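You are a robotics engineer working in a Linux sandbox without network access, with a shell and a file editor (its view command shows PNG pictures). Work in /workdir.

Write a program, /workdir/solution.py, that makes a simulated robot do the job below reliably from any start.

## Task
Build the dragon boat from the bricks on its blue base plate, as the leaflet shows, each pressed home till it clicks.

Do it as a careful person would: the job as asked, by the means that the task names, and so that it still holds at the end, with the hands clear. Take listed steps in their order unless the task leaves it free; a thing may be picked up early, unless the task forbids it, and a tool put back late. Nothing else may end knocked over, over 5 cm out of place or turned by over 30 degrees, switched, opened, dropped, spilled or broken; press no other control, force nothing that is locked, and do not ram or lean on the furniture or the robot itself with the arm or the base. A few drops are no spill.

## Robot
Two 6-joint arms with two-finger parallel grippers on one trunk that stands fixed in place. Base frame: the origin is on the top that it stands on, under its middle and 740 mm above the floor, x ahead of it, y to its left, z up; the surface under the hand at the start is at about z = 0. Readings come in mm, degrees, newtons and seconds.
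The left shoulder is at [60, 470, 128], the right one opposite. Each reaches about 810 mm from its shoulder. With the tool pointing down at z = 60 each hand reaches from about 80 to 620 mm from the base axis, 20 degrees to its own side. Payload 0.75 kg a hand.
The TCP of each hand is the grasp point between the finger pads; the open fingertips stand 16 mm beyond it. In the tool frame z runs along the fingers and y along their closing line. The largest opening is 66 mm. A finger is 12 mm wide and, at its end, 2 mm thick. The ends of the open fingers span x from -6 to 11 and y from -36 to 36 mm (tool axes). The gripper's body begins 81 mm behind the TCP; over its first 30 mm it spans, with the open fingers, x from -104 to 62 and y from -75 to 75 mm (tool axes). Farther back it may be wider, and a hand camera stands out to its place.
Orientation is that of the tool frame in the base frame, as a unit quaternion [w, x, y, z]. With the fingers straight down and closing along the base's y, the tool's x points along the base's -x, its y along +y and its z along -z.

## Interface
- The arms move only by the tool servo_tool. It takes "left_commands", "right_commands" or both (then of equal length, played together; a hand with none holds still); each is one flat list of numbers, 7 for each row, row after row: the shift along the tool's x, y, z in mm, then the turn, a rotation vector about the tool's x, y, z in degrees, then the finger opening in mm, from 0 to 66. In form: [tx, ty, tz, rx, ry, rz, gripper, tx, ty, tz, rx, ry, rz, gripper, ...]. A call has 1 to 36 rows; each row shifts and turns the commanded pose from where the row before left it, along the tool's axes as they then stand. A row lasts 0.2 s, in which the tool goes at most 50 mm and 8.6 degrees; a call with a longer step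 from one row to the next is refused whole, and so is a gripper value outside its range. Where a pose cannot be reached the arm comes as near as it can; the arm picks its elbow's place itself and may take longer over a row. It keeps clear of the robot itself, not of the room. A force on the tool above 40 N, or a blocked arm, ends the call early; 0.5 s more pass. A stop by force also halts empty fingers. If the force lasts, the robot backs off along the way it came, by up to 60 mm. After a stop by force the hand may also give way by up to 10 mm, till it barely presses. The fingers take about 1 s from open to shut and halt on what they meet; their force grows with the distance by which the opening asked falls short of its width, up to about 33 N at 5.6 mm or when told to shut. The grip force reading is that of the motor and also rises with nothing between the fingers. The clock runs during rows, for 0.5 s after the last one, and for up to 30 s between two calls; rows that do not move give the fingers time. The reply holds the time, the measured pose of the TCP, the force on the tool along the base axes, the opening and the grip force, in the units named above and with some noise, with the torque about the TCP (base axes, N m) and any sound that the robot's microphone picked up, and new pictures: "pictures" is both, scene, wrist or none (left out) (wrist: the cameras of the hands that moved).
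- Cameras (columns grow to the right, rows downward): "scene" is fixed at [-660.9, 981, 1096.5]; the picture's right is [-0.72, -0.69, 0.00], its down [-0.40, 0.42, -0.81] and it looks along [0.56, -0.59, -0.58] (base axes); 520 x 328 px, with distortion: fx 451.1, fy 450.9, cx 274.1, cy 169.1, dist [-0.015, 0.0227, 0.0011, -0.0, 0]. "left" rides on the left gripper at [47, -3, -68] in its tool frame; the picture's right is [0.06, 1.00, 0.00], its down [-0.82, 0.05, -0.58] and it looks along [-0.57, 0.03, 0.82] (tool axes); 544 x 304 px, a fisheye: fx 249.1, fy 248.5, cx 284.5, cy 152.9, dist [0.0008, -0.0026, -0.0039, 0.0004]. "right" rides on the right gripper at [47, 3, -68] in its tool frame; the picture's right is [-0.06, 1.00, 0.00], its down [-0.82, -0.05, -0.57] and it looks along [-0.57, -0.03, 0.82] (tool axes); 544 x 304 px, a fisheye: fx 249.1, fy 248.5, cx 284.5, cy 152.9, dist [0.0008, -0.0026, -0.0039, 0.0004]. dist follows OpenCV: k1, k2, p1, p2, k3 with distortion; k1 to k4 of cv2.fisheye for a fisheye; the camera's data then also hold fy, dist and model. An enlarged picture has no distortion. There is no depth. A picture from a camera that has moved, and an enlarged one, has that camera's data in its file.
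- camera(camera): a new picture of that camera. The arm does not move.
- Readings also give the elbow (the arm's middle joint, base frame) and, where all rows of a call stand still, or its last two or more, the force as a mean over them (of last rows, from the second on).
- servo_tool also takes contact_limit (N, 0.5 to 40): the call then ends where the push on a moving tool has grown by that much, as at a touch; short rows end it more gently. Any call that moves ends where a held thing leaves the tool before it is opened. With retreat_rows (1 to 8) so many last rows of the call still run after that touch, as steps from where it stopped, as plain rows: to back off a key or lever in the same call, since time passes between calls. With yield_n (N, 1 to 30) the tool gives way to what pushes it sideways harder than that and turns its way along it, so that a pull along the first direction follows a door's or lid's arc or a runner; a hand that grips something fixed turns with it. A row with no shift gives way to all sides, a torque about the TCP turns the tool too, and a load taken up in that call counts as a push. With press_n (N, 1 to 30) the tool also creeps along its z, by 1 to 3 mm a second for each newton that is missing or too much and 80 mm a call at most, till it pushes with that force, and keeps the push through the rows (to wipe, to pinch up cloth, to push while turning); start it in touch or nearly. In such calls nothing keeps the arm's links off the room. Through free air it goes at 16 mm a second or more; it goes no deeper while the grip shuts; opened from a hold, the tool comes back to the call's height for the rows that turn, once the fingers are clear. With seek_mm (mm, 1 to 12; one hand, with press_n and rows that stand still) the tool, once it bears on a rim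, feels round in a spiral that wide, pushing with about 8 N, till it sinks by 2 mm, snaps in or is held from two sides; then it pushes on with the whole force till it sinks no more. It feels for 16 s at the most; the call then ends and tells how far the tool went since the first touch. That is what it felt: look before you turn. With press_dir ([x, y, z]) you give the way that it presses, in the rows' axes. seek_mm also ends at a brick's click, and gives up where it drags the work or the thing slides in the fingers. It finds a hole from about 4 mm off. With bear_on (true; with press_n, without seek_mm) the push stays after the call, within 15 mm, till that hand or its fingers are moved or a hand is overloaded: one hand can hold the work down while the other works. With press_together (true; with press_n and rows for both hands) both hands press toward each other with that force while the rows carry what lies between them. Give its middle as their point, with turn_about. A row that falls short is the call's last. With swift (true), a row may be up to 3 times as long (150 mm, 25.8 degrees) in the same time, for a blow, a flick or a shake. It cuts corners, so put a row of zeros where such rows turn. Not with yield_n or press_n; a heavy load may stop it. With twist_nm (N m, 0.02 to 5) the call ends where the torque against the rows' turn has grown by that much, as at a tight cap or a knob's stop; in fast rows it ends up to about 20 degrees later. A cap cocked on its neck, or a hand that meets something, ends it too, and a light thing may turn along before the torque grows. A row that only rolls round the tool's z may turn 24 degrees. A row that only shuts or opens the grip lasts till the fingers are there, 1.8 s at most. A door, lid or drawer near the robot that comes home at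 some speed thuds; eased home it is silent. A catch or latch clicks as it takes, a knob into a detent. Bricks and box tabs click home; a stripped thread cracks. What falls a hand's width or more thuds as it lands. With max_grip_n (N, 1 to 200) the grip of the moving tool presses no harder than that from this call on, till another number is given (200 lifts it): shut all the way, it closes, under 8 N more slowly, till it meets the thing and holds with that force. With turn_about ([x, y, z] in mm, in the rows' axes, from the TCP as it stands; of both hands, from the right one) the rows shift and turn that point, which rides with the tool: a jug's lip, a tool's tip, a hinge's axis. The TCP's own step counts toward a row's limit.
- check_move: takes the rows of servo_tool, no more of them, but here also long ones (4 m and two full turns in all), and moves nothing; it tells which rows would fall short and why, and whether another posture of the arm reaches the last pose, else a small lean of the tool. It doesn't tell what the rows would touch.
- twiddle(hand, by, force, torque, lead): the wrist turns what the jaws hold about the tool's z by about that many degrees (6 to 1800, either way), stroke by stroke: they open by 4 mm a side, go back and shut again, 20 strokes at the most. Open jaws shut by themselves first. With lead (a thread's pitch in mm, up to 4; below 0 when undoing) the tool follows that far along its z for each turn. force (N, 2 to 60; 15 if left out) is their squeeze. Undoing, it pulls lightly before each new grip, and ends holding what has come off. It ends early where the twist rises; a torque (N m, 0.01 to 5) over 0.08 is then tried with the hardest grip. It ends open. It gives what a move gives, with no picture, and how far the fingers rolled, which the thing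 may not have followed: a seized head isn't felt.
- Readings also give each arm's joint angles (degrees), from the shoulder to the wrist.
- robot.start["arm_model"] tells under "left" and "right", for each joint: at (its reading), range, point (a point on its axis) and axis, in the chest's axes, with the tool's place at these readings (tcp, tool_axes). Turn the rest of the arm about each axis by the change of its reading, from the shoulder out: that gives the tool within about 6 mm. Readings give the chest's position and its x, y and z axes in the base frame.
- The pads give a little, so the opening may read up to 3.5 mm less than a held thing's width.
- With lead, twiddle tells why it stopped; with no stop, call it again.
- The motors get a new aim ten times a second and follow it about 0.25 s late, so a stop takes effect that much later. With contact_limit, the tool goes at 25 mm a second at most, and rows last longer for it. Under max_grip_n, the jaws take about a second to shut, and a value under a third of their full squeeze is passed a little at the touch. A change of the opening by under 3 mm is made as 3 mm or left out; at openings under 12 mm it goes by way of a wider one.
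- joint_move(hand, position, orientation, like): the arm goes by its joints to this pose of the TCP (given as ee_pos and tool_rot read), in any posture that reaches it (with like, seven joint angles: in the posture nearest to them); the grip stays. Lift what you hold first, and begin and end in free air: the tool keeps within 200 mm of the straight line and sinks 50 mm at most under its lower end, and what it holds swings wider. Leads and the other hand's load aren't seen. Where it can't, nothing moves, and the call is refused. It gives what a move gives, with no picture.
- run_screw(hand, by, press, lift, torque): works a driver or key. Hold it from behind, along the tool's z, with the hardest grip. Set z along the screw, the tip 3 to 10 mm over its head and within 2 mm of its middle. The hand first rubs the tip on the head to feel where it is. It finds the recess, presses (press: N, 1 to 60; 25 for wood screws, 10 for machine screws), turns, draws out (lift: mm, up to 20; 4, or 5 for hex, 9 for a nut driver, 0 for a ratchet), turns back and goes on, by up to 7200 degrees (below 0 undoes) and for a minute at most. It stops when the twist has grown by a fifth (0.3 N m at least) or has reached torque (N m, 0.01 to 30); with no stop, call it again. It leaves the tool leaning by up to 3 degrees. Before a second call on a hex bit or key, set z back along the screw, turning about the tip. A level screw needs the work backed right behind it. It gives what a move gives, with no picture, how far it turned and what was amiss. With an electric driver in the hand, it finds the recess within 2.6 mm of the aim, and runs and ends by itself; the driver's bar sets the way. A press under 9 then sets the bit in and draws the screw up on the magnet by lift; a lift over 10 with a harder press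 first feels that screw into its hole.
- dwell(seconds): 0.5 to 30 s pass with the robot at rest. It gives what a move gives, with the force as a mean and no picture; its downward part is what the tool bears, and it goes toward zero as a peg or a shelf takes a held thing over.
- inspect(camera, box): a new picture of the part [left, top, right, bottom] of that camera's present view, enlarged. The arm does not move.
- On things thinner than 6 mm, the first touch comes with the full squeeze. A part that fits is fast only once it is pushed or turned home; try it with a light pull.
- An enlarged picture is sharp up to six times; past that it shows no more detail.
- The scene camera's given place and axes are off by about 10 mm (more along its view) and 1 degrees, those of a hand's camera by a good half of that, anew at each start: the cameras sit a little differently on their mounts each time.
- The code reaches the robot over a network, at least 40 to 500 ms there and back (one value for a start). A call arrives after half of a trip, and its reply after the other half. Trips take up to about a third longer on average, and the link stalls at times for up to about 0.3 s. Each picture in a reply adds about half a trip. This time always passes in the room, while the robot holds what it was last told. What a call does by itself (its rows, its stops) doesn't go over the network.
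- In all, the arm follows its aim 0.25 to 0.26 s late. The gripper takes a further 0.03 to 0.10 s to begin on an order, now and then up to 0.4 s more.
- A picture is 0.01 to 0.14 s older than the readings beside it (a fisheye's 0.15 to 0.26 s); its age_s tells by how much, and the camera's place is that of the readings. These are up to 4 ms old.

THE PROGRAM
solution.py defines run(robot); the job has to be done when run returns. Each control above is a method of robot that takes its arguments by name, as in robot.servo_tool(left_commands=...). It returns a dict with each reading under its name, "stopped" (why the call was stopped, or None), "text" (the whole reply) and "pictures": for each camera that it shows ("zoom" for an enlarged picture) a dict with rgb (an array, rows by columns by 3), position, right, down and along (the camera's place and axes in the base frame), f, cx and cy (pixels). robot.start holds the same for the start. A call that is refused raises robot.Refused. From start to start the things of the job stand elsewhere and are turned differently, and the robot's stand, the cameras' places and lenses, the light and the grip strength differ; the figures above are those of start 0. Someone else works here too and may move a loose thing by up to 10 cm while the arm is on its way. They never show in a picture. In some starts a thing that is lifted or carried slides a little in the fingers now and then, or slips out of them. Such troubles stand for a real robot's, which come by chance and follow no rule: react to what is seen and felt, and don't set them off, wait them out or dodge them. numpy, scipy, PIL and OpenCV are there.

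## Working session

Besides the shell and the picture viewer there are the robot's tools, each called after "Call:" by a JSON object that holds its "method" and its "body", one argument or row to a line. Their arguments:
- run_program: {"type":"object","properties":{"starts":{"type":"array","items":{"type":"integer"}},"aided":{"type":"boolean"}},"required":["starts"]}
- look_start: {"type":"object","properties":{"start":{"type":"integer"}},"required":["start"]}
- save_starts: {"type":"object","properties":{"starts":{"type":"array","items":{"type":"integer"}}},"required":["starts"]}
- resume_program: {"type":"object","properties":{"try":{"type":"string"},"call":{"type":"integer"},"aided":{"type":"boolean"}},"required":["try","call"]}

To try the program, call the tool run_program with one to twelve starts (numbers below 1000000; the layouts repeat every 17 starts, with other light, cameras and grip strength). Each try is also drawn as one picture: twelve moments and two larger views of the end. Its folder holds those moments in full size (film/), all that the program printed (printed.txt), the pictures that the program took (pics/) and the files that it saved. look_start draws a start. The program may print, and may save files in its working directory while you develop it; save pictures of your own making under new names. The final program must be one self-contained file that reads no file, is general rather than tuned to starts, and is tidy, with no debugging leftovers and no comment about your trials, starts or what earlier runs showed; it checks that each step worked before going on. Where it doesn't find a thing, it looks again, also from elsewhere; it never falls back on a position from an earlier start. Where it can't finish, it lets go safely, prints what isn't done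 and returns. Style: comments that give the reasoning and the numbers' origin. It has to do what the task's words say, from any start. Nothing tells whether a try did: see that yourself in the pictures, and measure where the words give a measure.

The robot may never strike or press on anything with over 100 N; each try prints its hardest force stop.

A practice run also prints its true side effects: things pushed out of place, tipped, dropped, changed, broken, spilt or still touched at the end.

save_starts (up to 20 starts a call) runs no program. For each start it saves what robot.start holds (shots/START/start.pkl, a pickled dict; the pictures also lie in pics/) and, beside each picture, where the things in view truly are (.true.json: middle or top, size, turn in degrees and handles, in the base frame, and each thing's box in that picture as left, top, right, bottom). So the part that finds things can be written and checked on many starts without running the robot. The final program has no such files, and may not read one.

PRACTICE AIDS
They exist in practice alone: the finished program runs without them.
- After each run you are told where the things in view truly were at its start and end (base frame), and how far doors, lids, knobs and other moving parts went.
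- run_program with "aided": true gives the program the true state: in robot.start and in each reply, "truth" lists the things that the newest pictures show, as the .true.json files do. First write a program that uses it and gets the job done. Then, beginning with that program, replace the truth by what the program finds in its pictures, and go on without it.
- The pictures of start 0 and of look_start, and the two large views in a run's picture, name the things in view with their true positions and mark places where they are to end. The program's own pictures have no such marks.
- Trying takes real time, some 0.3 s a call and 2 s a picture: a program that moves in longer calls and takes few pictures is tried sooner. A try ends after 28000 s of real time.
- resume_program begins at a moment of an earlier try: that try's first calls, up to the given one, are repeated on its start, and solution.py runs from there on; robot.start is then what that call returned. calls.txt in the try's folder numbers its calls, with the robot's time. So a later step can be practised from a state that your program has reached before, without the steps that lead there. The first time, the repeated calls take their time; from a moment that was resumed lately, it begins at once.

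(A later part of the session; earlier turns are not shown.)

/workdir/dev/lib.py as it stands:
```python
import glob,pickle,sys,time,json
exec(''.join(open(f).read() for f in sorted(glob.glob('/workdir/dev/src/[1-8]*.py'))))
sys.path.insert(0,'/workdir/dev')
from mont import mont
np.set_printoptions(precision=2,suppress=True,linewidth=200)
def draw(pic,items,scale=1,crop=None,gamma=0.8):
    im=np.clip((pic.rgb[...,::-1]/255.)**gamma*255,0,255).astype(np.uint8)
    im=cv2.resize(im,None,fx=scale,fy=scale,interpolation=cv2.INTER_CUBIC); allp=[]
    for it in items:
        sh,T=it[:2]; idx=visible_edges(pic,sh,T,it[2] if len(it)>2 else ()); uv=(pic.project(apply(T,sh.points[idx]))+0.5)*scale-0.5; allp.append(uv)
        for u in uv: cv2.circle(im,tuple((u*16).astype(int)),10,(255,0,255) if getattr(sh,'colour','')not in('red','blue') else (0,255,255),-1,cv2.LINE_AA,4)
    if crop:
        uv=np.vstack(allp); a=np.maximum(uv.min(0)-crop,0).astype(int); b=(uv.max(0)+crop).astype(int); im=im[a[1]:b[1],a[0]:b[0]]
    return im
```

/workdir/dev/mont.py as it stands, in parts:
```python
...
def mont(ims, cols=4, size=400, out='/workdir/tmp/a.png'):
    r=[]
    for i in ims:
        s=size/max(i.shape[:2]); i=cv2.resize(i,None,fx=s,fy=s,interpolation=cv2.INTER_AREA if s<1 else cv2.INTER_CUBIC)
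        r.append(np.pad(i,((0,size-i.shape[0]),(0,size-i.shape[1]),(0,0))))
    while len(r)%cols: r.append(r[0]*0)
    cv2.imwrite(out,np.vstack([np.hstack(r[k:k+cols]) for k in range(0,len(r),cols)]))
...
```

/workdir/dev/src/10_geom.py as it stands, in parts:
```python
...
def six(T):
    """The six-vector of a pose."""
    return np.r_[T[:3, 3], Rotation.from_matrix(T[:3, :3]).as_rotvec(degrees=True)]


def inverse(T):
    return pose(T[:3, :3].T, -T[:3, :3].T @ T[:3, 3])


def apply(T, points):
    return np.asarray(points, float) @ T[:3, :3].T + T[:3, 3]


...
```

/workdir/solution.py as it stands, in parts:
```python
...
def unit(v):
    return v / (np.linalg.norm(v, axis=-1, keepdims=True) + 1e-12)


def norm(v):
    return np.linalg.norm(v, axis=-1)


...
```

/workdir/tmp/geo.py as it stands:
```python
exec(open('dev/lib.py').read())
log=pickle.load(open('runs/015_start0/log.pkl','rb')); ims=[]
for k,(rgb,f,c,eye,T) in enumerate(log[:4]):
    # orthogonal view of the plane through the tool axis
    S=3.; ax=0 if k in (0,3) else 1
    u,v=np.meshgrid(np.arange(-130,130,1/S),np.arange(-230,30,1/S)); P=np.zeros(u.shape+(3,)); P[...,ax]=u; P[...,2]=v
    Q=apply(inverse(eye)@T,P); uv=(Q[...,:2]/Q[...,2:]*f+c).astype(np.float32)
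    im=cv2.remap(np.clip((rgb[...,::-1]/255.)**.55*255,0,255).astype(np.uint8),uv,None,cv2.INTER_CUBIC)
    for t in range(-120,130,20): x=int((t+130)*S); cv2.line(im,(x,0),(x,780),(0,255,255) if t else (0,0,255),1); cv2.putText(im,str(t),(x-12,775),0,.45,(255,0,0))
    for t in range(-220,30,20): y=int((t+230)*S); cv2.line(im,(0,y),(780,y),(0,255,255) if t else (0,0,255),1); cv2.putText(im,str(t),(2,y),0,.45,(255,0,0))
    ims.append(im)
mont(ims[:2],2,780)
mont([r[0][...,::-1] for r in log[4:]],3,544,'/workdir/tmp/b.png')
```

```bash
cd /workdir && cat dev/src/35_recognise.py dev/src/40_arm.py dev/src/50_calibrate.py
```

```text
# ---------------------------------------------------------------- recognising parts
MAT = 9.0       # height of the mat's top


def stud_marks(picture, height):
    """Points of a level plane where the picture shows a stud's rim: light between a darker hole and wall."""
    scale, size = 2.0, len(picture.rgb) - 1     # pixels a mm in the view from straight above
    border = picture.on_level([(u, v) for u in (0, size / 2, size) for v in (0, size / 2, size)], height)[:, :2]
    low, high = border.min(0), border.max(0)
    plane = np.array([[1 / scale, 0, low[0]], [0, 1 / scale, low[1]], [0, 0, height], [0, 0, 1]])
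    lens = np.array([[picture.f, 0, picture.centre[0]], [0, picture.f, picture.centre[1]], [0, 0, 1]])
    above = cv2.warpPerspective(np.log(picture.levels[..., 3]), lens @ inverse(picture.eye)[:3] @ plane,
                                tuple(int(v) for v in (high - low) * scale), borderMode=cv2.BORDER_REPLICATE,
                                flags=cv2.INTER_LINEAR | cv2.WARP_INVERSE_MAP)
    slopes = [cv2.Sobel(above, cv2.CV_32F, *order) * scale / 8 for order in ((1, 0), (0, 1))]
    steepness = np.hypot(*slopes) + 0.05
    y, x = np.mgrid[-12:13, -12:13] / scale
    radius = np.hypot(x, y) + 1e-9
    inner, outer = (np.exp(-0.5 * ((radius - r) / 0.4) ** 2) for r in (HOLE_R, STUD_R))
    ring = (inner / inner.sum() - outer / outer.sum()) / 2
    score = sum(cv2.filter2D(slope / steepness, -1, ring * along / radius) for slope, along in zip(slopes, (x, y)))
    v, u = np.nonzero((score == cv2.dilate(score, np.ones((27, 27)))) & (score > 0.35))
    marks = np.c_[low + np.c_[u, v] / scale, np.full(len(u), height)]
    return marks[picture.shows(apply(inverse(picture.eye), marks))]


# Ranges of hue (degrees), saturation and value. They overlap, for the light varies; shape decides.
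COLOURS = {'red': ((-25, 13), (0.45, 1), (0.15, 2)), 'orange': ((13, 37), (0.4, 1), (0.5, 2)),
           'brown': ((12, 37), (0.3, 1), (0.1, 0.7)), 'yellow': ((33, 65), (0.38, 1), (0.4, 2)),
           'beige': ((20, 100), (0.08, 0.5), (0.45, 2)), 'white': ((-60, 300), (0, 0.22), (0.5, 2)),
           'green': ((95, 170), (0.3, 1), (0.08, 2)), 'blue': ((195, 250), (0.4, 1), (0.1, 2))}


def has_colour(rgb, name):
    """Which of the RGB values may be of that colour; the lamps' warm cast is taken out first."""
    hsv = cv2.cvtColor((rgb / [275, 255, 235]).astype(np.float32).reshape(1, -1, 3), cv2.COLOR_RGB2HSV)[0]
    hsv[:, 0] = (hsv[:, 0] + 60) % 360 - 60
    low, high = np.array(COLOURS[name]).T
    return np.all((hsv >= low) & (hsv <= high), axis=1).reshape(rgb.shape[:-1])


def stud_grids(marks):
    """Groups marks that stand on one grid. Yields each group as {(column, row): index}."""
    left = set(range(len(marks)))
    gaps = norm(marks[:, None] - marks)
    for a, b in sorted(np.argwhere(np.abs(gaps - PITCH) < 3), key=lambda pair: abs(gaps[tuple(pair)] - PITCH)):
        if a not in left or b not in left:
            continue
        step = (marks[b] - marks[a])[:2]
        grid, todo = {(0, 0): a}, [(0, 0)]
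        left.remove(a)
        while todo:
            i, j = todo.pop()
            for di, dj in ((1, 0), (-1, 0), (0, 1), (0, -1)):
                misses = norm(marks[:, :2] - marks[grid[i, j], :2] - di * step - dj * step[::-1] * [-1, 1])
                best = misses.argmin()
                if misses[best] < 4.5 and best in left and (i + di, j + dj) not in grid:
                    grid[i + di, j + dj] = best
                    left.remove(best)
                    todo.append((i + di, j + dj))
        yield grid


def matches(kind, grid):
    """The ways to lay a kind's studs on a grid of marks, as (studs, indices of their marks)."""
    cells = np.round((kind.studs[:, :2] - kind.studs[0, :2]) / PITCH).astype(int)
    ways = []
    for quarter in range(4 // len(kind.turns)):
        turned = np.round(cells @ turn(z=90 * quarter)[:2, :2].T).astype(int)
        for offset in {tuple(np.array(mark) - cell) for mark in grid for cell in turned}:
            ways.append([(n, grid[key]) for n, key in enumerate(map(tuple, turned + offset)) if key in grid])
    most = max(map(len, ways))
    if most < max(2, 0.6 * len(cells), 0.34 * len(grid)):
        return []
    return [(kind.studs[[n for n, _ in way]], [index for _, index in way]) for way in ways if len(way) == most]


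def pose_from_studs(picture, studs, pixels):
    """The pose (base frame) of a part on the mat whose studs show at those pixels."""
    seen = picture.on_level(pixels, MAT + studs[0, 2])
    a, b = ((p - p.mean(0)) @ [1, 1j, 0] for p in (studs, seen))
    level = shift(*seen.mean(0)) @ turn(z=np.angle((b * a.conj()).sum(), deg=True))
    studs, middle = studs - studs.mean(0), studs.mean(0)

    def misses(v):      # a mark is good to 0.6 pixels; the part may stand 10 mm and 10 degrees off the level
        return np.r_[(picture.pixels(apply(level @ nudge(v), studs)) - pixels).ravel() / 0.6, v / 10]

    return level @ nudge(least_squares(misses, np.zeros(6)).x) @ shift(*-middle)


def fit_in_place(picture, shape, T, spread, **options):
    """`fit` for a pose in the base frame."""
    T, quality = fit(picture, shape, inverse(picture.eye) @ T, spread, **options)
    return picture.eye @ T, quality


def in_view(picture, kind, T):
    """The share of a part's outline that the picture takes in."""
    return picture.shows(apply(inverse(picture.eye) @ T, kind.points[~kind.bright.any(1)])).mean()


def recognise(picture, kinds):
    """The upright parts of those kinds that the picture shows whole, as (kind, pose, quality)."""
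    marks = stud_marks(picture, MAT + np.mean([kind.studs[0, 2] for kind in kinds]))
    angle = np.linspace(0, 2 * np.pi, 12, endpoint=False)
    rim = np.c_[np.cos(angle), np.sin(angle), 0 * angle] * (HOLE_R + STUD_R) / 2
    found = []
    for grid in stud_grids(marks):
        rgb = np.median(picture.sample(picture.rgb, picture.pixels(marks[list(grid.values()), None] + rim)), (0, 1))
        tried = []
        for kind in kinds:
            for studs, indices in matches(kind, grid) if has_colour(rgb, kind.colour) else []:
                T = pose_from_studs(picture, studs, picture.pixels(marks[indices]))
                T, quality = fit_in_place(picture, kind, T, (10, 10, 10, 10, 10, 10))
                # Studs left over speak against a kind: the end of a long brick fits a short one quite well.
                tried.append((quality - 0.3 * (1 - len(studs) / len(grid)), kind, T, quality))
        if tried:
            _, kind, T, quality = max(tried, key=lambda entry: entry[0])
            if quality > 0.5 and in_view(picture, kind, T) > (0.8 if kind is BASE else 0.93):
                found.append((kind, T, quality))
    return found


# ---------------------------------------------------------------- the arms
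# Link lengths are those of robot.start['arm_model']. The joints are, from the shoulder out:
# azimuth, shoulder, elbow, forearm roll, wrist pitch and tool roll.
UPPER_ARM, FOREARM, HAND = np.array([60.0, 0, 300]), 300.0, 199.6
DOWN = turn(y=180)      # fingers down, closing along y; the camera then looks toward +x
TIP = np.array([3.5, 0, 16])    # middle of the fingertips in the tool frame
# Friction lets a joint rest this far to either side of its aim.
SLACK = np.array([0.2, 0.6, 0.35, 0.13, 0.1, 0.2])
# Parts of the camera's view to enlarge: far and wide, and close with the fingertips.
WIDE, CLOSE = [145, 0, 425, 10], [165, 0, 405, 190]


def finger_corners(opening, side, back):
    """Corners of a finger's cross-section `back` mm behind its tip, from its outline in pictures."""
    return np.array([[x, side * (opening / 2 + y), TIP[2] - back]
                     for x in (8.1 + 0.25 * back, -1.2 - 0.345 * back)
                     for y in (0.095 * back, 3.0 + 0.32 * back)])


def finger_outline(opening):
    """The edges that outline the two black fingers as their own camera sees them."""
    shape, to_camera = Shape(), unit(np.array([1.0, 0, -1]))
    for side in (1, -1):
        tip, root = finger_corners(opening, side, 0), finger_corners(opening, side, 40)
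        for a, b, outside in ((tip[1], root[1], (1, 0, 1)), (tip[2], root[2], (0, -side, 0)),
                              (tip[0], tip[2], (0, -side, 0))):
            shape.add_points(np.linspace(a, b, 14)[1:-1], unit(b - a), to_camera, to_camera, outside)
    return shape


class Arm:
    """One arm with its gripper and camera. All poses are true ones: the readings corrected
    by `offsets` (errors of the joints' zeros), with the camera at `mount` in the tool frame."""

    def __init__(self, robot, side):
        self.robot, self.side, self.sign = robot, side, 1 if side == 'left' else -1
        self.shoulder = np.array([60.0, 470.0 * self.sign, 128.0])
        self.offsets = np.zeros(6)
        self.note(robot.start)
        self.aim, self.grip = self.joints.copy(), 66.0
        self.given_mount = inverse(self.forward(self.joints)) @ camera_pose(robot.start['pictures'][side])
        self.mount = self.finger_mount = self.given_mount

    def forward(self, joints):
        upper = turn(z=joints[0]) @ turn(y=joints[1])
        return (shift(*self.shoulder) @ upper @ shift(*UPPER_ARM) @ turn(y=joints[2]) @ shift(z=FOREARM)
                @ turn(z=joints[3]) @ turn(y=joints[4]) @ turn(z=joints[5]) @ shift(z=HAND))

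    def backward(self, T):
        """Joint angles for a pose, elbow up; the arm is straight where that is out of reach."""
        wrist = T[:3, 3] - HAND * T[:3, 2] - self.shoulder
        far, upper, crook = norm(wrist), norm(UPPER_ARM), np.arctan2(UPPER_ARM[0], UPPER_ARM[2])
        rise = np.arccos(np.clip((upper ** 2 + far ** 2 - FOREARM ** 2) / (2 * upper * far), -1, 1))
        bend = np.arccos(np.clip((far ** 2 - upper ** 2 - FOREARM ** 2) / (2 * upper * FOREARM), -1, 1))
        arm = np.degrees([np.arctan2(wrist[1], wrist[0]), np.arctan2(norm(wrist[:2]), wrist[2]) - rise - crook,
                          bend + crook])
        M = inverse(turn(z=arm[0]) @ turn(y=arm[1] + arm[2])) @ T
        return np.r_[arm, np.degrees([np.arctan2(M[1, 2], M[0, 2]), np.arccos(M[2, 2]),
                                      np.arctan2(M[2, 1], -M[2, 0])])]

    def reaches(self, T):
        """Whether the pose keeps some degrees clear of a straight elbow and of the joints' ends."""
        joints = self.backward(T) - self.offsets
        return bool(np.all((joints > [-170, -98, 22, -100, 12, -165]) & (joints < [170, 67, 160, 100, 122, 165])))

    @property
    def tool(self):
        return self.forward(self.joints + self.offsets)

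    def note(self, reply):
        w, x, y, z = reply[self.side + '_tool_rot']
        self.joints = self.backward(pose(Rotation.from_quat([x, y, z, w]).as_matrix(), reply[self.side + '_ee_pos']))
        self.opening, self.reply = reply[self.side + '_gripper_width'], reply

    def send(self, aims, **options):
        """Plays the joint aims, one a row. Returns False if the call was cut short."""
        for first in range(0, len(aims), 36):
            rows, before = [], self.forward(self.aim)
            for self.aim in aims[first:first + 36]:
                after = self.forward(self.aim)
                rows += [*six(inverse(before) @ after), self.grip]
                before = after
            self.note(self.robot.servo_tool(**{self.side + '_commands': [float(v) for v in rows]}, **options))
            if self.reply['stopped']:
                self.aim = self.joints.copy()
                return False
        return True

    def line(self, goal, speed):
        """Joint readings along the straight way to the goal, eased in and out; speed in mm/s."""
        start = self.tool
        change = self.backward(goal) - self.backward(start)
        spin = change[0] - change[5]    # the way round that keeps the tool roll within its range
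        tilt = six(turn(z=-spin) @ pose(goal[:3, :3] @ start[:3, :3].T))[3:]
        way = goal[:3, 3] - start[:3, 3]
        count = int(1.3 * max(norm(way) / (0.2 * speed), (abs(spin) + norm(tilt)) / 6.5)) + 1
        even = np.arange(1, count + 1) / count
        shares = even - 0.3 * np.sin(2 * np.pi * even) / (2 * np.pi)
        return np.array([self.backward(shift(*start[:3, 3] + s * way) @ turn(z=s * spin) @ turn(*s * tilt)
                                       @ pose(start[:3, :3])) for s in shares]) - self.offsets

    def follow(self, path, least=0.03, **options):
        """Leads each joint along the path by its slack, then eases its aim back so that it stays put."""
        before, way, aims = self.joints, np.zeros(6), []
        moves = np.abs(path - before).max(0) > least
        for joints, last in zip(path, [before, *path]):
            way = np.where(moves & (np.abs(joints - last) > 0.003), np.sign(joints - last), way)
            aims.append(np.where(moves, joints, before) + way * SLACK)
        rest = np.where(moves, path[-1], before)
        if not self.send(aims + [aims[-1]] * 3 + [rest], **options):
            return False
        # A joint that ends off its place was aimed otherwise than reckoned: believe half of that.
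        self.aim = rest + 0.5 * np.where(moves, self.joints - rest, 0)
        return True

    def move(self, goal, speed=150, within=None, **options):
        """Goes straight to the pose; with `within` (mm) it goes on correcting until it is that near."""
        if not self.follow(self.line(goal, speed), **options):
            return False
        for _ in range(8 if within else 0):
            miss = six(inverse(self.tool) @ goal)
            # A degree counts as a millimetre: it moves the end of a long brick nearly that much.
            if norm(miss * [1, 1, 0.6, 1, 1, 1]) < within:
                break
            if not self.follow(self.line(goal, speed), **options):
                return False
        return True

    def set_grip(self, opening, **options):
        self.grip = opening
        return self.send([self.aim] * 5, **options)

    def viewpoint(self, target, distance, yaw, tilt=(0, 0)):
        """The tool pose that puts a point in the middle of the wide view, which lies 30 degrees off the lens's axis."""
        hand = turn(z=yaw) @ DOWN @ turn(*tilt)
        return shift(*target - apply(hand @ self.mount @ turn(x=30), [0, 0, distance])) @ hand

    def look(self, box, past_fingers=True):
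        picture = Picture(self.robot.inspect(camera=self.side, box=box)['pictures']['zoom'])
        self.joints = self.backward(picture.eye @ inverse(self.given_mount))
        picture.eye = self.tool @ self.mount
        for side in (1, -1) if past_fingers else ():
            corners = np.vstack([finger_corners(self.opening, side, back) for back in (0, 60)])
            picture.cover(apply(inverse(self.mount), corners))
        return picture


# ---------------------------------------------------------------- calibration

def find_fingers(arm):
    """Sets the camera's mount from where the open fingers show. Returns whether they were found."""
    picture, outline = arm.look(CLOSE, past_fingers=False), finger_outline(arm.opening)
    given = inverse(arm.given_mount)
    # The mount may be a centimetre off, and twice that along the view: first seek the shift
    # with which it is darkest just inside the outline.
    guesses = np.mgrid[-17:18:1.2, -17:18:1.2, -30:31:2.5].reshape(3, -1).T
    light = np.log(picture.rgb.max(2) + np.float32(10))
    outside, inside = (picture.sample(light, picture.project(
        apply(given, outline.points + way * outline.bright) + guesses[:, None])) for way in (0.9, -0.9))
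    guess = guesses[np.minimum(outside - inside, 0.6).mean(1).argmax()]
    T, quality = fit(picture, outline, shift(*guess) @ given, (3, 3, 3, 0.3, 0.3, 0.3), (1.5, 1, 0.7, 0.5))
    if quality > 0.7:
        arm.mount = arm.finger_mount = inverse(T)
    return quality


def solve_arms(arms, series):
    """Finds the joints' zero errors and the cameras' tilts that make all sightings of the plate agree.

    Each series lists (arm, joint readings, plate in the camera's frame) while the plate lay still.
    Returns the plate's pose in the last series and the worst disagreement in mm.
    """
    guesses = [arm.forward(joints + arm.offsets) @ arm.mount @ seen for arm, joints, seen in (s[0] for s in series)]

    def unpack(v):
        parts = dict(zip(arms, v[:24].reshape(2, 12)))
        mounts = {arm: shift(*TIP) @ nudge(p[6:]) @ shift(*-TIP) @ arm.finger_mount for arm, p in parts.items()}
        return parts, mounts, [T @ nudge(w) for T, w in zip(guesses, v[24:].reshape(-1, 6))]

    def misses(v):
        parts, mounts, plates = unpack(v)
        # A sighting is good to 0.4 mm and 0.15 degrees, and so is the plate's lie on the mat, mostly.
        gaps = [six(inverse(plate) @ arm.forward(joints + parts[arm][:6]) @ mounts[arm] @ seen)
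                for plate, sightings in zip(plates, series) for arm, joints, seen in sightings]
        lie = np.array([[T[2, 3] - MAT, *np.degrees(T[2, :2])] for T in plates]) / [0.4, 0.15, 0.15]
        return np.r_[(gaps / np.repeat([0.4, 0.15], 3)).ravel(), (lie / np.sqrt(1 + (lie / 3) ** 2)).ravel(),
                     v[:24] / np.tile(np.repeat([3, 3, 0.5, 0.7], 3), 2)]

    start = np.r_[arms[0].offsets, np.zeros(6), arms[1].offsets, np.zeros(6 + 6 * len(series))]
    result = least_squares(misses, start)
    parts, mounts, plates = unpack(result.x)
    for arm in arms:
        arm.offsets, arm.mount = parts[arm][:6], mounts[arm]
    return plates[-1], 0.4 * np.abs(result.fun[:6 * sum(map(len, series))]).max()
```

```bash
cd /workdir && cat dev/exp/common.py dev/exp/press2.py dev/exp/geo.py dev/mont.py; ls runs shots/0 start0/pics; cat runs/014_start0/printed.txt | head -80
```

```text
def outward(arm,p): return np.degrees(np.arctan2(*(p-arm.shoulder)[1::-1]))
def park(arm): arm.move(flat(280,330*arm.sign,220,0)@DOWN)
def setup(robot):
    arms=[Arm(robot,'left'),Arm(robot,'right')]
    series=[[]]; plate=flat(200,0,9,90)
    park(arms[1])
    for arm in arms:
        first=True
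        for yaw,dist,tilt in [(0,270,(0,0)),(60,230,(0,0)),(-60,230,(0,0)),(0,230,(18,0)),(0,230,(-18,0)),(20,240,(0,-20)),(-20,230,(0,15)),(120,240,(0,-10)),(-120,240,(0,-10))]:
            G=arm.viewpoint(plate[:3,3],dist,outward(arm,plate[:3,3])+yaw,tilt)
            if not arm.reaches(G) or norm(G[:2,3])<160: print('skip',yaw,tilt,G[:3,3]); continue
            arm.move(G)
            if first: print('fingers',find_fingers(arm),six(arm.mount@inverse(arm.given_mount))); first=False
            p=arm.look(WIDE); r=recognise(p,[BASE])
            if not r: print('none',yaw,tilt); continue
            T=r[0][1]
            if abs(wrap(heading(T)-heading(plate)))>90: T=T@turn(z=180)
            series[-1].append((arm,arm.joints.copy(),inverse(p.eye)@T))
            t=time.time(); plate,worst=solve_arms(arms,series)
            0 and print(arm.side,yaw,tilt,G[:3,3],'q%.2f'%r[0][2],'seen',six(T),'plate',six(plate),'worst %.2f'%worst,'%.1fs'%(time.time()-t))
        park(arm)
    for arm in arms: print(arm.offsets,six(arm.mount@inverse(arm.finger_mount)))
    return arms,plate
def snd(r): return [l for l in r['text'].split('\n') if not l.startswith(('left_','right_','chest','clock','left joints','right joints'))]
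def state(arm,tag):
    r=arm.reply; s=arm.side
    print(tag,'t%.1f'%r['clock'],'tool',arm.tool[:3,3],'F',r[s+'_wrist_force'],'M',r[s+'_ft_torque'],'g',r[s+'_gripper_width'],r[s+'_grasp_force'],'aim-q',arm.aim-arm.joints,r['stopped'],snd(r))
def gripT(tip_h,yaw=0): return shift(z=tip_h)@turn(z=yaw)@DOWN@shift(*-TIP)
def pick(arm,kind,guess,tip_h=7,opening=46,want=None):
    opts=[guess@turn(z=a) for a in kind.turns]
    T=min(opts,key=lambda T:abs(arm.backward(T@gripT(tip_h))[5]))
    G=T@gripT(tip_h)
    arm.move(shift(z=100)@G); arm.grip=66; arm.move(shift(z=45)@G)
    p=arm.look(CLOSE); r=recognise(p,[kind]); S=min(r,key=lambda e:norm(e[1][:3,3]-guess[:3,3]))[1]
    S=min([S@turn(z=a) for a in kind.turns],key=lambda X:norm(six(inverse(X)@T)[3:])); print('seen',six(S))
    S=flat(*S[:3,3],heading(S)); G=S@gripT(tip_h)
    arm.grip=opening; arm.move(shift(z=22)@G,within=1.0); arm.move(G,speed=60,within=1.0); state(arm,'down')
    print('miss',six(inverse(G)@arm.tool))
    p=arm.look(CLOSE); S,q=fit_in_place(p,kind,S,(3,3,3,3,3,3)); print('before',six(inverse(G)@S),q)
    held=inverse(arm.tool)@S
    arm.set_grip(0); state(arm,'shut')
    arm.move(shift(z=40)@arm.tool,speed=80); state(arm,'lift')
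    held=held.copy(); held[1,3]=0
    p=arm.look(CLOSE); S,q=fit_in_place(p,kind,arm.tool@held,(3,3,3,3,3,3)); held=inverse(arm.tool)@S; print('held',six(gripT(tip_h)@held),q)
    return held
def measure(arm,kind,held,boat,plate,target,tag=''):
    p=arm.look(CLOSE)
    S,q=fit_in_place(p,kind,arm.tool@held,(3,3,3,3,3,3))
    P,q2=fit_in_place(p,boat,plate,(5,5,5,3,3,3),others=[(kind,inverse(p.eye)@S)])
    held=inverse(arm.tool)@S
    print('   ',tag,'rel',six(inverse(P@target)@S),'q %.2f %.2f'%(q,q2),'inhand',six(gripT(7)@held),'plate',six(P))
    return held,P
def slot(kind,c,z): return shift((c+kind.half[0]/16-7)*16+0.1,0,z)
def run(robot):
    arms,plate=setup(robot); arm=arms[0]
    if np.sin(np.radians(heading(plate)))>0: plate=plate@turn(z=180)
    boat=Shape().add(BASE,np.eye(4))
    for kind,guess,c,z,off,seek,pn in [(RED4,(235,163,9,67),2,0,(0,0),3,25),(RED4,(320,195,9,88),6,0,(1,1),3,25),(YELLOW,(384,148,9,-154),1,1,(-2,1),4,30),(WHITE,(275,266,9,4),5,1,(0,-1),2,25),(WHITE,(409,211,9,157),7,1,(0,0),0,25),(ORANGE,(341,256,9,123),1,2,(0,0),3,25)]:
        print('=====',kind.name,off,seek,pn)
        held=pick(arm,kind,flat(*guess)); target=slot(kind,c,PLATE_H+z*BRICK_H)
        arm.move(shift(z=60)@arm.tool)
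        arm.move(plate@target@shift(z=50)@inverse(held))
        for h in (15,6.5):
            arm.move(plate@target@shift(*off,h)@inverse(held),within=0.6)
            held,plate=measure(arm,kind,held,boat,plate,target)
        o=dict(seek_mm=seek) if seek else {}
        arm.send([arm.aim]*10,press_n=pn,**o); state(arm,'seek'); held,plate=measure(arm,kind,held,boat,plate,target)
        arm.note(robot.dwell(seconds=1)); state(arm,'dwell')
        arm.aim=arm.joints.copy()
        arm.set_grip(40); state(arm,'open')
        S=arm.tool@held; arm.move(shift(z=30)@arm.tool,speed=60); measure(arm,kind,inverse(arm.tool)@S,boat,plate,target)
        boat.add(kind,target); arm.move(shift(z=40)@arm.tool)
def run(robot):
    arms,plate=setup(robot); L,R=arms; log=[]
    L.move(flat(250,200,200,-90)@DOWN@turn(y=-50))
    for yaw,g in ((0,66),(90,66),(90,40),(180,40)):
        R.grip=g; R.move(flat(250,-60,140,yaw)@DOWN)
        p=L.look([185,20,385,220]); log.append((p.rgb,p.f,p.centre,p.eye,R.tool))
    park(R)
    for G in (flat(380,330,170,-60)@DOWN@turn(y=-30),flat(300,200,170,-20)@DOWN@turn(y=-30),flat(440,380,120,-80)@DOWN@turn(y=-35)):
        L.move(G); p=L.look([150,0,420,250]); log.append((p.rgb,p.f,p.centre,p.eye,np.eye(4)))
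    pickle.dump(log,open('log.pkl','wb'))
import cv2, numpy as np, sys
def mont(ims, cols=4, size=400, out='/workdir/tmp/a.png'):
    r=[]
    for i in ims:
        s=size/max(i.shape[:2]); i=cv2.resize(i,None,fx=s,fy=s,interpolation=cv2.INTER_AREA if s<1 else cv2.INTER_CUBIC)
        r.append(np.pad(i,((0,size-i.shape[0]),(0,size-i.shape[1]),(0,0))))
    while len(r)%cols: r.append(r[0]*0)
    cv2.imwrite(out,np.vstack([np.hstack(r[k:k+cols]) for k in range(0,len(r),cols)]))
if __name__=='__main__':
    mont([cv2.imread(f) for f in sys.argv[3:]],int(sys.argv[1]),int(sys.argv[2]))
def scatter(x,y,c=None,size=300,title=''):
    im=np.full((size,size,3),255,np.uint8); x=np.asarray(x,float); y=np.asarray(y,float)
    x0,x1,y0,y1=x.min(),x.max()+1e-9,y.min(),y.max()+1e-9
    P=lambda a,b:(int(15+(a-x0)/(x1-x0)*(size-30)),int(size-15-(b-y0)/(y1-y0)*(size-45)))
    cv2.line(im,P(x0,0),P(x1,0),(200,200,200)); cv2.line(im,P(0,y0),P(0,y1),(200,200,200))
    cols=[(255,0,0),(0,0,255),(0,160,0),(0,0,0),(200,0,200),(0,170,200)]
    for i,(a,b) in enumerate(zip(x,y)): cv2.circle(im,P(a,b),2,cols[int(c[i])%6] if c is not None else cols[0],-1)
    cv2.putText(im,'%s x %.2f..%.2f y %.2f..%.2f'%(title,x0,x1,y0,y1),(3,14),0,0.4,(0,0,0))
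    return im
runs:
002_start2
003_start2
004_start7
005_start0
005_start2
005_start7
006_start7
007_start1
007_start11
007_start4
007_start7
007_start8
007_start9
008_start0
008_start10
008_start12
008_start13
008_start14
008_start15
008_start16
008_start2
008_start3
008_start5
008_start6
009_start0
010_start0
010_start7
011_start0
012_start0
013_start0
014_start0
015_start0

shots/0:
pics
start.pkl

start0/pics:
000_left.json
000_left.png
000_right.json
000_right.png
000_scene.json
000_scene.png
fingers 0.906442565668648 [-4.9   5.37  2.88 -0.16 -0.03  0.17]
skip -20 (0, 15) [207.13 -71.16 161.74]
fingers 0.8799693464922242 [-2.37 -3.13 -5.04  0.16 -0.13 -0.21]
skip -20 (0, 15) [264.97  43.82 154.24]
[ 1.71 -0.22 -0.62 -4.27 -0.06  0.64] [-0.26  0.11  0.32 -0.09  0.27  0.02]
[-0.22  0.23 -0.48 -0.31 -0.24  0.67] [-0.8   0.03  0.27 -0.2  -0.45  0.03]
===== red 2x4 brick (0, 0) 3 25
seen [ 234.92  161.96    9.72    0.     -0.3  -112.49]
down t142.8 tool [233.5  159.03  32.34] F [-0.8, 0.9, -1.0] M [0.05, 0.02, -0.01] g 46.1 0.2 aim-q [-0.   -0.04  0.01 -0.03 -0.04 -0.07] None []
miss [ 0.25 -0.19  0.39  0.08  0.13  0.2 ]
before [  3.67   0.18  23.03   0.   179.74   0.  ] 0.9394781510776051
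shut t145.4 tool [233.5  158.93  32.44] F [0.5, -1.4, -0.9] M [0.1, 0.04, -0.01] g 30.4 33.1 aim-q [ 0.   -0.04  0.04 -0.03 -0.07 -0.06] None []
lift t147.8 tool [232.56 159.97  73.52] F [0.9, -0.1, -0.1] M [0.06, 0.0, 0.01] g 30.4 32.9 aim-q [ 0.03  0.26 -0.23  0.04  0.13 -0.04] None []
held [ 0.54  0.32  0.25  0.24 -0.62  0.15] 0.9521526324057006
     rel [-0.8   0.01 15.11 -0.09  0.57 -0.27] q 0.91 0.97 inhand [ 0.38  0.3   0.43  0.14 -0.4   0.16] plate [228.17  -3.41   9.56   0.19  -0.07 -89.92]
     rel [-0.34  0.55  6.75  0.07  0.24 -0.15] q 0.92 0.96 inhand [ 0.38  0.26  0.42  0.04 -0.38  0.13] plate [228.14  -3.47   9.47   0.2   -0.08 -89.91]
seek t174.6 tool [227.16  41.79  38.19] F [2.0, -4.3, 4.3] M [0.45, 0.37, -0.01] g 30.4 33.1 aim-q [0. 0. 0. 0. 0. 0.] stopped in row 10 (left hand): it sank and bears again, or is held from two sides; the commanded pose is now the measured one ['the left tool went since the first touch: [-1.8, 2.9, -4.3]', 'heard: click', 'stopped in row 10 (left hand): it sank and bears again, or is held from two sides; the commanded pose is now the measured one']
     rel [ 0.27  0.03 -0.14  0.43 -0.27  0.03] q 0.91 0.97 inhand [ 0.16  0.25  0.53 -0.1   0.75  0.01] plate [227.98  -2.62   9.57   0.2   -0.04 -89.82]
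dwell t176.8 tool [227.16  41.79  38.19] F [2.5, -4.4, 4.5] M [0.31, 0.38, -0.01] g 30.4 33.3 aim-q [0. 0. 0. 0. 0. 0.] None []
open t178.8 tool [227.59  41.51  38.18] F [0.7, -2.8, -0.3] M [-0.01, 0.04, -0.01] g 40.3 0.0 aim-q [-0.01 -0.01  0.01 -0.06  0.11 -0.15] None []
     rel [ 0.11 -0.02 -0.06  0.23  0.    0.01] q 0.93 0.95 inhand [ -0.16  -0.39 -26.41  -0.39   1.07   0.13] plate [227.78  -2.51   9.36   0.26  -0.04 -89.83]
===== red 2x4 brick (1, 1) 3 25
seen [319.73 194.98  10.24   0.17  -0.47 -91.36]
down t198.8 tool [320.09 191.99  32.28] F [1.4, -1.0, -0.2] M [0.04, 0.08, -0.04] g 46.1 0.0 aim-q [-0.11 -0.12  0.08 -0.02 -0.1  -0.04] None []
miss [ 0.52  0.43  0.96  0.2   0.21 -0.02]
before [  3.38   0.23  22.82   0.06 179.54  -0.51] 0.8967946553804188
shut t201.4 tool [320.32 191.72  32.29] F [1.4, -0.9, 0.4] M [0.02, 0.12, 0.0] g 30.4 33.0 aim-q [-0.1  -0.05 -0.03 -0.04  0.17 -0.01] None []
lift t203.7 tool [319.77 191.74  72.92] F [0.0, 0.8, -1.6] M [-0.09, -0.02, 0.05] g 30.4 33.0 aim-q [ 0.09  0.05 -0.01 -0.07 -0.05  0.08] None []
held [ 0.64  0.37  1.05  0.36 -0.72  0.02] 0.8741277210392562
     rel [ 1.22  1.43 15.04 -0.19  0.55 -0.25] q 0.93 0.97 inhand [ 0.41  0.31  1.26  0.19 -0.45 -0.07] plate [227.95  -1.42   9.38   0.22  -0.13 -89.96]
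     rel [ 1.67  1.05  6.14  0.07  0.17 -0.08] q 0.93 0.97 inhand [ 0.47  0.31  1.2   0.19 -0.49 -0.06] plate [227.82  -0.19   9.48   0.23  -0.14 -89.93]
seek t245.9 tool [228.54 -23.07  37.33] F [0.9, -2.7, -0.3] M [0.08, 0.16, 0.02] g 30.4 33.0 aim-q [0. 0. 0. 0. 0. 0.] stopped in row 10 (left hand): it sank and bears again, or is held from two sides; the commanded pose is now the measured one ['the left tool went since the first touch: [-0.9, 1.2, -4.3]', 'heard: click', 'stopped in row 10 (left hand): it sank and bears again, or is held from two sides; the commanded pose is now the measured one']
     rel [ 2.9   0.58 -1.06 -0.5   0.83 -0.46] q 0.92 0.33 inhand [ 0.37  0.23  1.18 -0.16  0.47 -0.17] plate [228.21  -1.45   9.89  -0.57  -1.49 -89.49]
dwell t248.2 tool [228.54 -23.07  37.33] F [-0.7, -1.8, 0.7] M [0.0, 0.15, 0.04] g 30.4 33.1 aim-q [0. 0. 0. 0. 0. 0.] None []
open t250.2 tool [229.02 -22.92  37.46] F [0.8, -0.6, 0.3] M [0.01, 0.03, -0.03] g 40.3 0.1 aim-q [ 0.04 -0.    0.03 -0.27 -0.04  0.13] None []
     rel [ 0.12 -0.01  0.   -0.29 -0.32 -0.04] q 0.94 0.93 inhand [  0.7   -0.98 -26.5   -0.59   0.57  -0.1 ] plate [228.85  -3.33   9.51   0.39  -0.04 -89.95]
===== yellow 2x4 brick (-2, 1) 4 30
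seen [385.09 149.21  10.92   0.42  -0.57  26.25]
down t275.5 tool [387.84 150.84  33.07] F [-1.7, 1.1, -0.9] M [-0.08, -0.07, 0.03] g 46.1 0.0 aim-q [-0.02 -0.03 -0.04  0.07  0.04 -0.05] None []
miss [ 0.32  0.25  0.85 -0.02  0.13  0.02]
before [  3.47  -0.15  23.16   0.05 179.12   0.02] 0.9464793819222551
shut t278.2 tool [387.94 150.74  33.28] F [-0.3, 0.2, 0.4] M [-0.06, -0.06, 0.01] g 30.4 32.7 aim-q [-0.02 -0.03  0.01  0.07 -0.01 -0.05] None []
lift t280.6 tool [387.37 150.96  71.48] F [1.1, -0.9, -0.6] M [0.04, 0.05, -0.06] g 30.4 33.3 aim-q [-0.02 -0.12  0.01  0.1  -0.06 -0.35] None []
held [ 0.31  0.23  0.57 -0.12 -1.05  0.13] 0.9307541517620126
     rel [-5.31  0.84 13.81  0.55 -1.25  0.19] q 0.87 0.72 inhand [ 0.22  0.22  0.58 -0.18 -0.91  0.1 ] plate [228.34  -3.93   9.81   0.14  -0.08 -89.9 ]
     rel [-2.54  1.28  7.15  0.2   0.35 -0.31] q 0.89 0.94 inhand [ 0.18  0.23  0.62 -0.16 -0.86  0.09] plate [228.56  -4.01   9.63   0.12  -0.06 -89.94]
seek t321.2 tool [226.86  56.2   57.07] F [-0.5, 3.5, -1.4] M [-0.33, -0.14, 0.01] g 30.4 32.9 aim-q [0. 0. 0. 0. 0. 0.] stopped in row 10 (left hand): it sank and bears again, or is held from two sides; the commanded pose is now the measured one ['the left tool went since the first touch: [-3.3, 0.2, -4.6]', 'heard: click', 'stopped in row 10 (left hand): it sank and bears again, or is held from two sides; the commanded pose is now the measured one']
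     rel [ 0.29 -0.07 -0.13  0.16 -0.25  0.03] q 0.86 0.95 inhand [-0.14  0.15  0.95 -0.68  0.42 -0.02] plate [228.    -3.62   9.67   0.13  -0.04 -89.64]
dwell t323.4 tool [226.72  56.4   57.35] F [-1.3, 3.6, -0.3] M [-0.17, -0.08, 0.04] g 30.4 33.0 aim-q [ 0.03 -0.03  0.11 -0.06 -0.23  0.04] None []
open t325.4 tool [227.04  56.12  57.25] F [0.8, -1.6, 0.6] M [0.08, 0.1, 0.0] g 40.3 0.1 aim-q [-0.   -0.01 -0.   -0.06  0.12  0.03] None []
     rel [ 0.19 -0.1  -0.1  -0.04 -0.12  0.05] q 0.93 0.91 inhand [ -0.07  -0.38 -27.1   -0.83   0.37   0.13] plate [227.71  -3.1    9.48   0.21  -0.04 -89.64]
===== white 2x2 brick (0, -1) 2 25
seen [275.41 265.17  10.42   0.16  -0.21 -85.55]
down t349.5 tool [274.94 261.61  33.47] F [1.6, -1.9, -1.9] M [0.06, 0.03, 0.03] g 46.1 0.0 aim-q [ 0.03  0.03 -0.03  0.05 -0.02 -0.03] None []
miss [-0.01 -0.74 -0.05  0.09 -0.02  0.04]
before [  3.45   0.4   22.95   0.02 179.77  -0.3 ] 0.8484860098713035
shut t352.1 tool [274.94 261.6   33.57] F [1.2, -2.3, -0.4] M [0.06, 0.1, 0.03] g 30.4 32.7 aim-q [ 0.03  0.04 -0.03  0.05 -0.04 -0.03] None []
lift t354.5 tool [275.34 261.84  74.54] F [-1.6, 2.3, -0.3] M [-0.09, -0.07, -0.05] g 30.4 33.2 aim-q [ 0.06  0.1  -0.01 -0.26  0.01  0.03] None []
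held [ 0.38  0.35 -0.1   0.32 -0.55 -0.12] 0.7636869867494877
     rel [ 0.85 -0.15 16.16  0.14 -0.09 -0.2 ] q 0.83 0.92 inhand [ 0.41  0.31 -0.04  0.27 -0.78 -0.12] plate [227.49  -2.21   9.63   0.25  -0.03 -89.65]
     rel [ 2.44 -0.35  6.49  0.3  -2.14 -0.45] q 0.74 0.93 inhand [ 1.55  0.41 -0.44  0.45 -3.15 -0.37] plate [227.69  -0.64   9.62   0.25  -0.03 -89.5 ]
seek t403.5 tool [227.06   7.18  62.37] F [0.9, -7.1, 10.3] M [0.17, 0.27, 0.17] g 30.4 33.6 aim-q [-0.12  0.43 -1.25  0.35  2.61 -0.91] None ['the left tool went since the first touch: [-0.5, -0.4, 0.2]']
     rel [ 4.98  0.04  4.01  0.3  -1.25 -1.13] q 0.86 0.91 inhand [ 0.27  0.29  0.04  0.14 -0.41 -0.15] plate [227.7   -0.39   9.61   0.25  -0.11 -89.67]
dwell t405.7 tool [226.97   7.19  62.36] F [1.5, -7.1, 10.0] M [0.22, 0.29, 0.14] g 30.4 33.2 aim-q [-0.09  0.51 -1.39  0.3   2.78 -1.18] None []
open t407.7 tool [228.66  11.76  56.11] F [0.3, -1.0, 2.9] M [0.07, 0.09, 0.05] g 40.3 0.0 aim-q [-0.23 -0.47 -0.45 -0.35 -0.24 -0.25] None []
     rel [ 0.53  0.63 -1.16 -1.48 -0.66 -3.28] q 0.36 0.86 inhand [  8.59  -2.81 -13.96  -1.09  -3.04  -2.63] plate [227.69  -0.44   9.47   0.29  -0.07 -89.47]
===== white 2x2 brick (0, 0) 0 25
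seen [408.7  210.98  10.85  -0.01  -0.22 -22.29]
down t434.5 tool [412.1  210.06  33.73] F [0.6, -0.1, -0.8] M [0.09, 0.02, 0.0] g 46.1 0.0 aim-q [-0.02 -0.02  0.02 -0.01 -0.03 -0.02] None []
miss [ 0.01  0.43  0.12 -0.04  0.07 -0.03]
before [  3.36   0.2   22.65   0.09 179.34  -0.27] 0.8959670995802361
shut t437.2 tool [411.92 209.75  33.75] F [0.1, 0.4, 0.1] M [0.08, 0.02, 0.05] g 30.4 32.7 aim-q [-0.02  0.01 -0.02  0.11  0.03 -0.08] None []
lift t439.8 tool [412.58 208.28  72.18] F [0.8, -1.7, -1.1] M [0.02, -0.06, 0.02] g 30.4 32.8 aim-q [ 0.08 -0.16  0.1   0.05  0.09 -0.13] None []
held [ 0.27  0.27  0.51  0.05 -0.76  0.08] 0.8148372599969299
     rel [ 0.2   1.02 20.69  0.91  4.98 -0.68] q 0.82 0.74 inhand [-0.38  0.25  0.82  0.13  4.67 -0.28] plate [227.84   0.4    9.51   0.14   0.03 -89.53]
     rel [-3.   -0.63  5.32  0.29  0.31  0.42] q 0.88 0.20 inhand [-0.06  0.28  0.81  0.22  3.24 -0.31] plate [226.8   -0.47   7.8   -0.77  -0.27 -90.12]
seek t483.3 tool [226.19 -15.59  61.35] F [-2.7, -0.4, 26.3] M [0.58, 0.28, 0.09] g 30.4 33.0 aim-q [ 0.01 -0.09 -0.09  0.07 -0.19  0.03] None []
     rel [-2.64 -0.21  4.3   0.87  0.09  0.5 ] q 0.86 0.20 inhand [-0.19  0.3   0.9   0.34  3.54 -0.25] plate [226.31   0.02   9.22  -0.79   0.32 -90.14]
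dwell t485.5 tool [226.32 -15.86  61.23] F [-2.6, 1.0, 26.8] M [0.43, 0.26, 0.09] g 30.4 32.2 aim-q [ 0.05 -0.02 -0.25 -0.05  0.1   0.12] None []
open t487.5 tool [230.31  -8.99  37.03] F [-1.0, -0.3, 5.0] M [0.08, 0.03, 0.1] g 40.6 0.1 aim-q [-0.64 -2.35 -0.65 -0.12  0.4  -0.11] None []
```

View /workdir/start0/pics/000_scene.png

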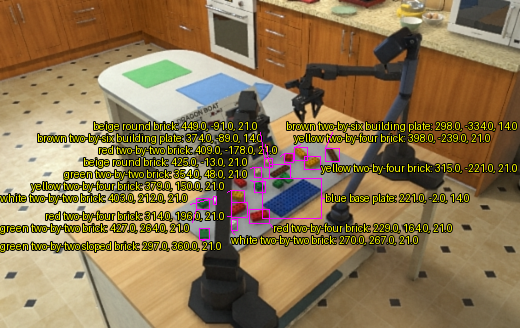

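```bash
cd /workdir && cat shots/0/pics/000_scene.true.json | head -c 1500; echo; python - <<'E'
import pickle,json
for s in (0,5,11):
    d=pickle.load(open(f'shots/{s}/start.pkl','rb')); print(d['left_ee_pos'],d['right_ee_pos'],d['left_tool_rot'])
print(json.dumps(d['arm_model']['left'])[:1500]); print(d.keys())
E
python - <<'E'
import sys; sys.path.insert(0,'/workdir/dev')
from lib import *
log=pickle.load(open('/workdir/runs/015_start0/log.pkl','rb'))
mont([l[0][...,::-1] for l in log[4:7]],3,520)
E
```

```text
{"time_s": 0.0, "things": [{"name": "blue base plate", "centre": [221.0, -2.0, 14.0], "size": [224.0, 96.0, 11.0], "yaw": 90.0, "tilt": 0, "foot_top_z": [9.0, 20.0], "box": [262, 178, 321, 218]}, {"name": "red two-by-four brick", "centre": [314.0, 196.0, 21.0], "size": [64.0, 32.0, 23.0], "yaw": 88.0, "tilt": 0, "foot_top_z": [9.0, 32.0], "box": [231, 202, 247, 217]}, {"name": "red two-by-two brick", "centre": [409.0, -178.0, 21.0], "size": [32.0, 32.0, 23.0], "yaw": 28.0, "tilt": 0, "foot_top_z": [9.0, 32.0], "box": [284, 153, 293, 162]}, {"name": "red two-by-four brick", "centre": [229.0, 164.0, 21.0], "size": [64.0, 32.0, 23.0], "yaw": 67.0, "tilt": 0, "foot_top_z": [9.0, 32.0], "box": [249, 209, 269, 223]}, {"name": "yellow two-by-four brick", "centre": [315.0, -221.0, 21.0], "size": [64.0, 32.0, 23.0], "yaw": 87.0, "tilt": 0, "foot_top_z": [9.0, 32.0], "box": [304, 156, 320, 169]}, {"name": "yellow two-by-four brick", "centre": [379.0, 150.0, 21.0], "size": [64.0, 32.0, 23.0], "yaw": -154.0, "tilt": 0, "foot_top_z": [9.0, 32.0], "box": [231, 190, 244, 202]}, {"name": "yellow two-by-four brick", "centre": [398.0, -239.0, 21.0], "size": [64.0, 32.0, 23.0], "yaw": 162.0, "tilt": 0, "foot_top_z": [9.0, 32.0], "box": [294, 147, 307, 160]}, {"name": "brown two-by-six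 building plate", "centre": [298.0, -334.0, 14.0], "size": [96.0, 32.0, 11.0], "yaw": 147.0, "tilt": 0, "foot_top_z": [9.0, 20.0], "box": [325, 148, 339, 161]}, {"name": "brown two-by-six building plate", "centre":
[343.4, 79.5, 215.0] [351.0, -225.7, 216.9] [-0.007, 0.004, 1.0, 0.01]
[346.7, 60.9, 214.9] [280.8, -215.6, 303.5] [-0.007, 0.004, 1.0, 0.009]
[328.5, 128.8, 217.2] [303.4, -181.6, 245.1] [-0.007, 0.003, 1.0, 0.009]
{"at": [51.81, 15.8, 0.0, 71.09, 0.03, 94.42, 51.46], "range": [[-175.0, 175.0], [-104.0, 70.0], [0.0, 0.0], [2.0, 178.0], [-175.0, 175.0], [-105.0, 126.0], [-175.0, 175.0]], "point": [[60.0, 470.0, -48.0], [60.0, 470.0, 0.0], [60.0, 470.0, 0.0], [145.9, 360.8, 272.5], [269.4, 203.8, 283.4], [331.1, 125.3, 288.8], [329.6, 127.2, 184.1]], "axis": [[0.0, 0.0, -1.0], [0.786, 0.6183, 0.0], [0.0, 0.0, 0.0], [0.786, 0.6183, 0.0], [-0.6174, 0.7848, -0.0543], [0.786, 0.6183, -0.0005], [0.0144, -0.0175, 0.9997]], "slides": [false, false, false, false, false, false, false], "tcp": [328.3, 128.8, 89.1], "tool_axes": [[-0.9999, 0.0053, 0.0137], [0.0055, 0.9998, 0.0175], [-0.0136, 0.0175, -0.9998]]}
dict_keys(['stopped', 'text', 'clock', 'left_ee_pos', 'left_tool_rot', 'left_wrist_force', 'left_ft_torque', 'left_gripper_width', 'left_grasp_force', 'left_joint angles', 'left_elbow', 'right_ee_pos', 'right_tool_rot', 'right_wrist_force', 'right_ft_torque', 'right_gripper_width', 'right_grasp_force', 'right_joint angles', 'right_elbow', 'chest position', 'chest axes', 'pictures', 'arm_model'])
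```

View /workdir/tmp/a.png

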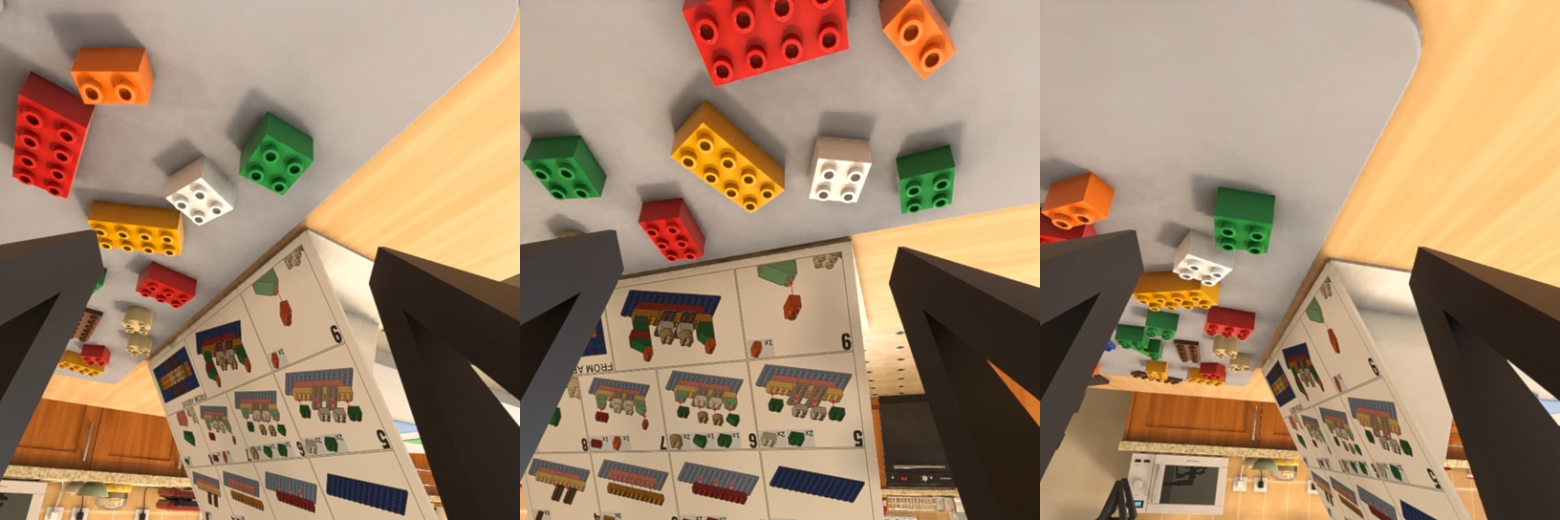

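```bash
cd /workdir && python - <<'E'
import sys; sys.path.insert(0,'/workdir/dev')
from lib import *
log=pickle.load(open('/workdir/runs/015_start0/log.pkl','rb'))[4:7]
def ray(k,u,v):
    rgb,f,c,eye,_=log[k]; s=rgb.shape[1]/520
    d=eye[:3,:3]@np.r_[((np.array([u-520*k,v])+.5)*s-.5-c)/f,1]; return eye[:3,3],unit(d)
def tri(*obs):
    A=np.zeros((3,3)); b=np.zeros(3)
    for o in obs:
        p,d=ray(*o); M=np.eye(3)-np.outer(d,d); A+=M; b+=M@p
    X=np.linalg.solve(A,b); return X,[round(float(norm(np.cross(X-ray(*o)[0],ray(*o)[1]))),1) for o in obs]
print(log[0][0].shape)
print('foot +y',tri((0,307,229),(1,850,237),(2,1325,260)))
print('foot -y',tri((0,149,364),(2,1261,361)))
print('9',tri((0,332,320),(1,846,342),(2,1359,332)))
print('5',tri((0,384,466),(1,862,440),(2,1415,436)))
E
ls runs/007_start1 runs/007_start1/pics | head -20; sed -n 1,40p runs/007_start1/solution.py 2>/dev/null | head -5
```

```text
(544, 544, 3)
foot +y (array([498.78, 209.8 ,   6.91]), [2.1, 2.4, 1.1])
foot -y (array([ 507.58, -234.41,   -5.86]), [8.6, 8.6])
9 (array([533.86, 198.37,  73.11]), [1.8, 12.5, 14.3])
5 (array([573.28, 200.43, 158.87]), [22.1, 3.5, 25.6])
runs/007_start1:
calls.txt
film
film.png
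log.pkl
pics
printed.txt
solution.py

runs/007_start1/pics:
000_left.json
000_left.png
000_right.json
000_right.png
000_scene.json
000_scene.png
004_zoom.json
004_zoom.png
006_zoom.json
006_zoom.png
import numpy as np, cv2, time, pickle
from scipy.spatial.transform import Rotation as Rot
np.set_printoptions(precision=2,suppress=True,linewidth=200)
def pose(r,h):
    q=r[h+'_tool_rot']; return np.array(r[h+'_ee_pos']), Rot.from_quat([q[1],q[2],q[3],q[0]])
```

```bash
cd /workdir && python - <<'E'
import sys; sys.path.insert(0,'/workdir/dev')
from lib import *
log=pickle.load(open('/workdir/runs/015_start0/log.pkl','rb'))[4:7]
ims=[]
for rgb,f,c,eye,_ in log:
    im=np.ascontiguousarray(rgb[...,::-1]); print(six(eye))
    def pr(P):
        q=apply(inverse(eye),P); return q[:,:2]/q[:,2:]*f+c
    for ang,col in ((20,(255,0,0)),(30,(0,160,0)),(40,(0,0,255))):
        P=np.array([[498.8+s*np.sin(np.radians(ang)),209.8,7+s*np.cos(np.radians(ang))] for s in range(0,300,20)])
        for u in pr(P): cv2.circle(im,tuple(u.astype(int)),2,col,-1)
    for u in pr(np.array([[498.8,209.8-s,7] for s in range(0,500,50)])): cv2.circle(im,tuple(u.astype(int)),2,(255,0,255),-1)
    ims.append(im)
mont(ims,3,544)
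E
```

```text
[346.59 390.22 203.18 110.89  34.16  18.74]
[237.93 227.33 205.21  96.37  72.04  45.03]
[429.09 448.8  147.91 108.7   13.75   6.39]
```

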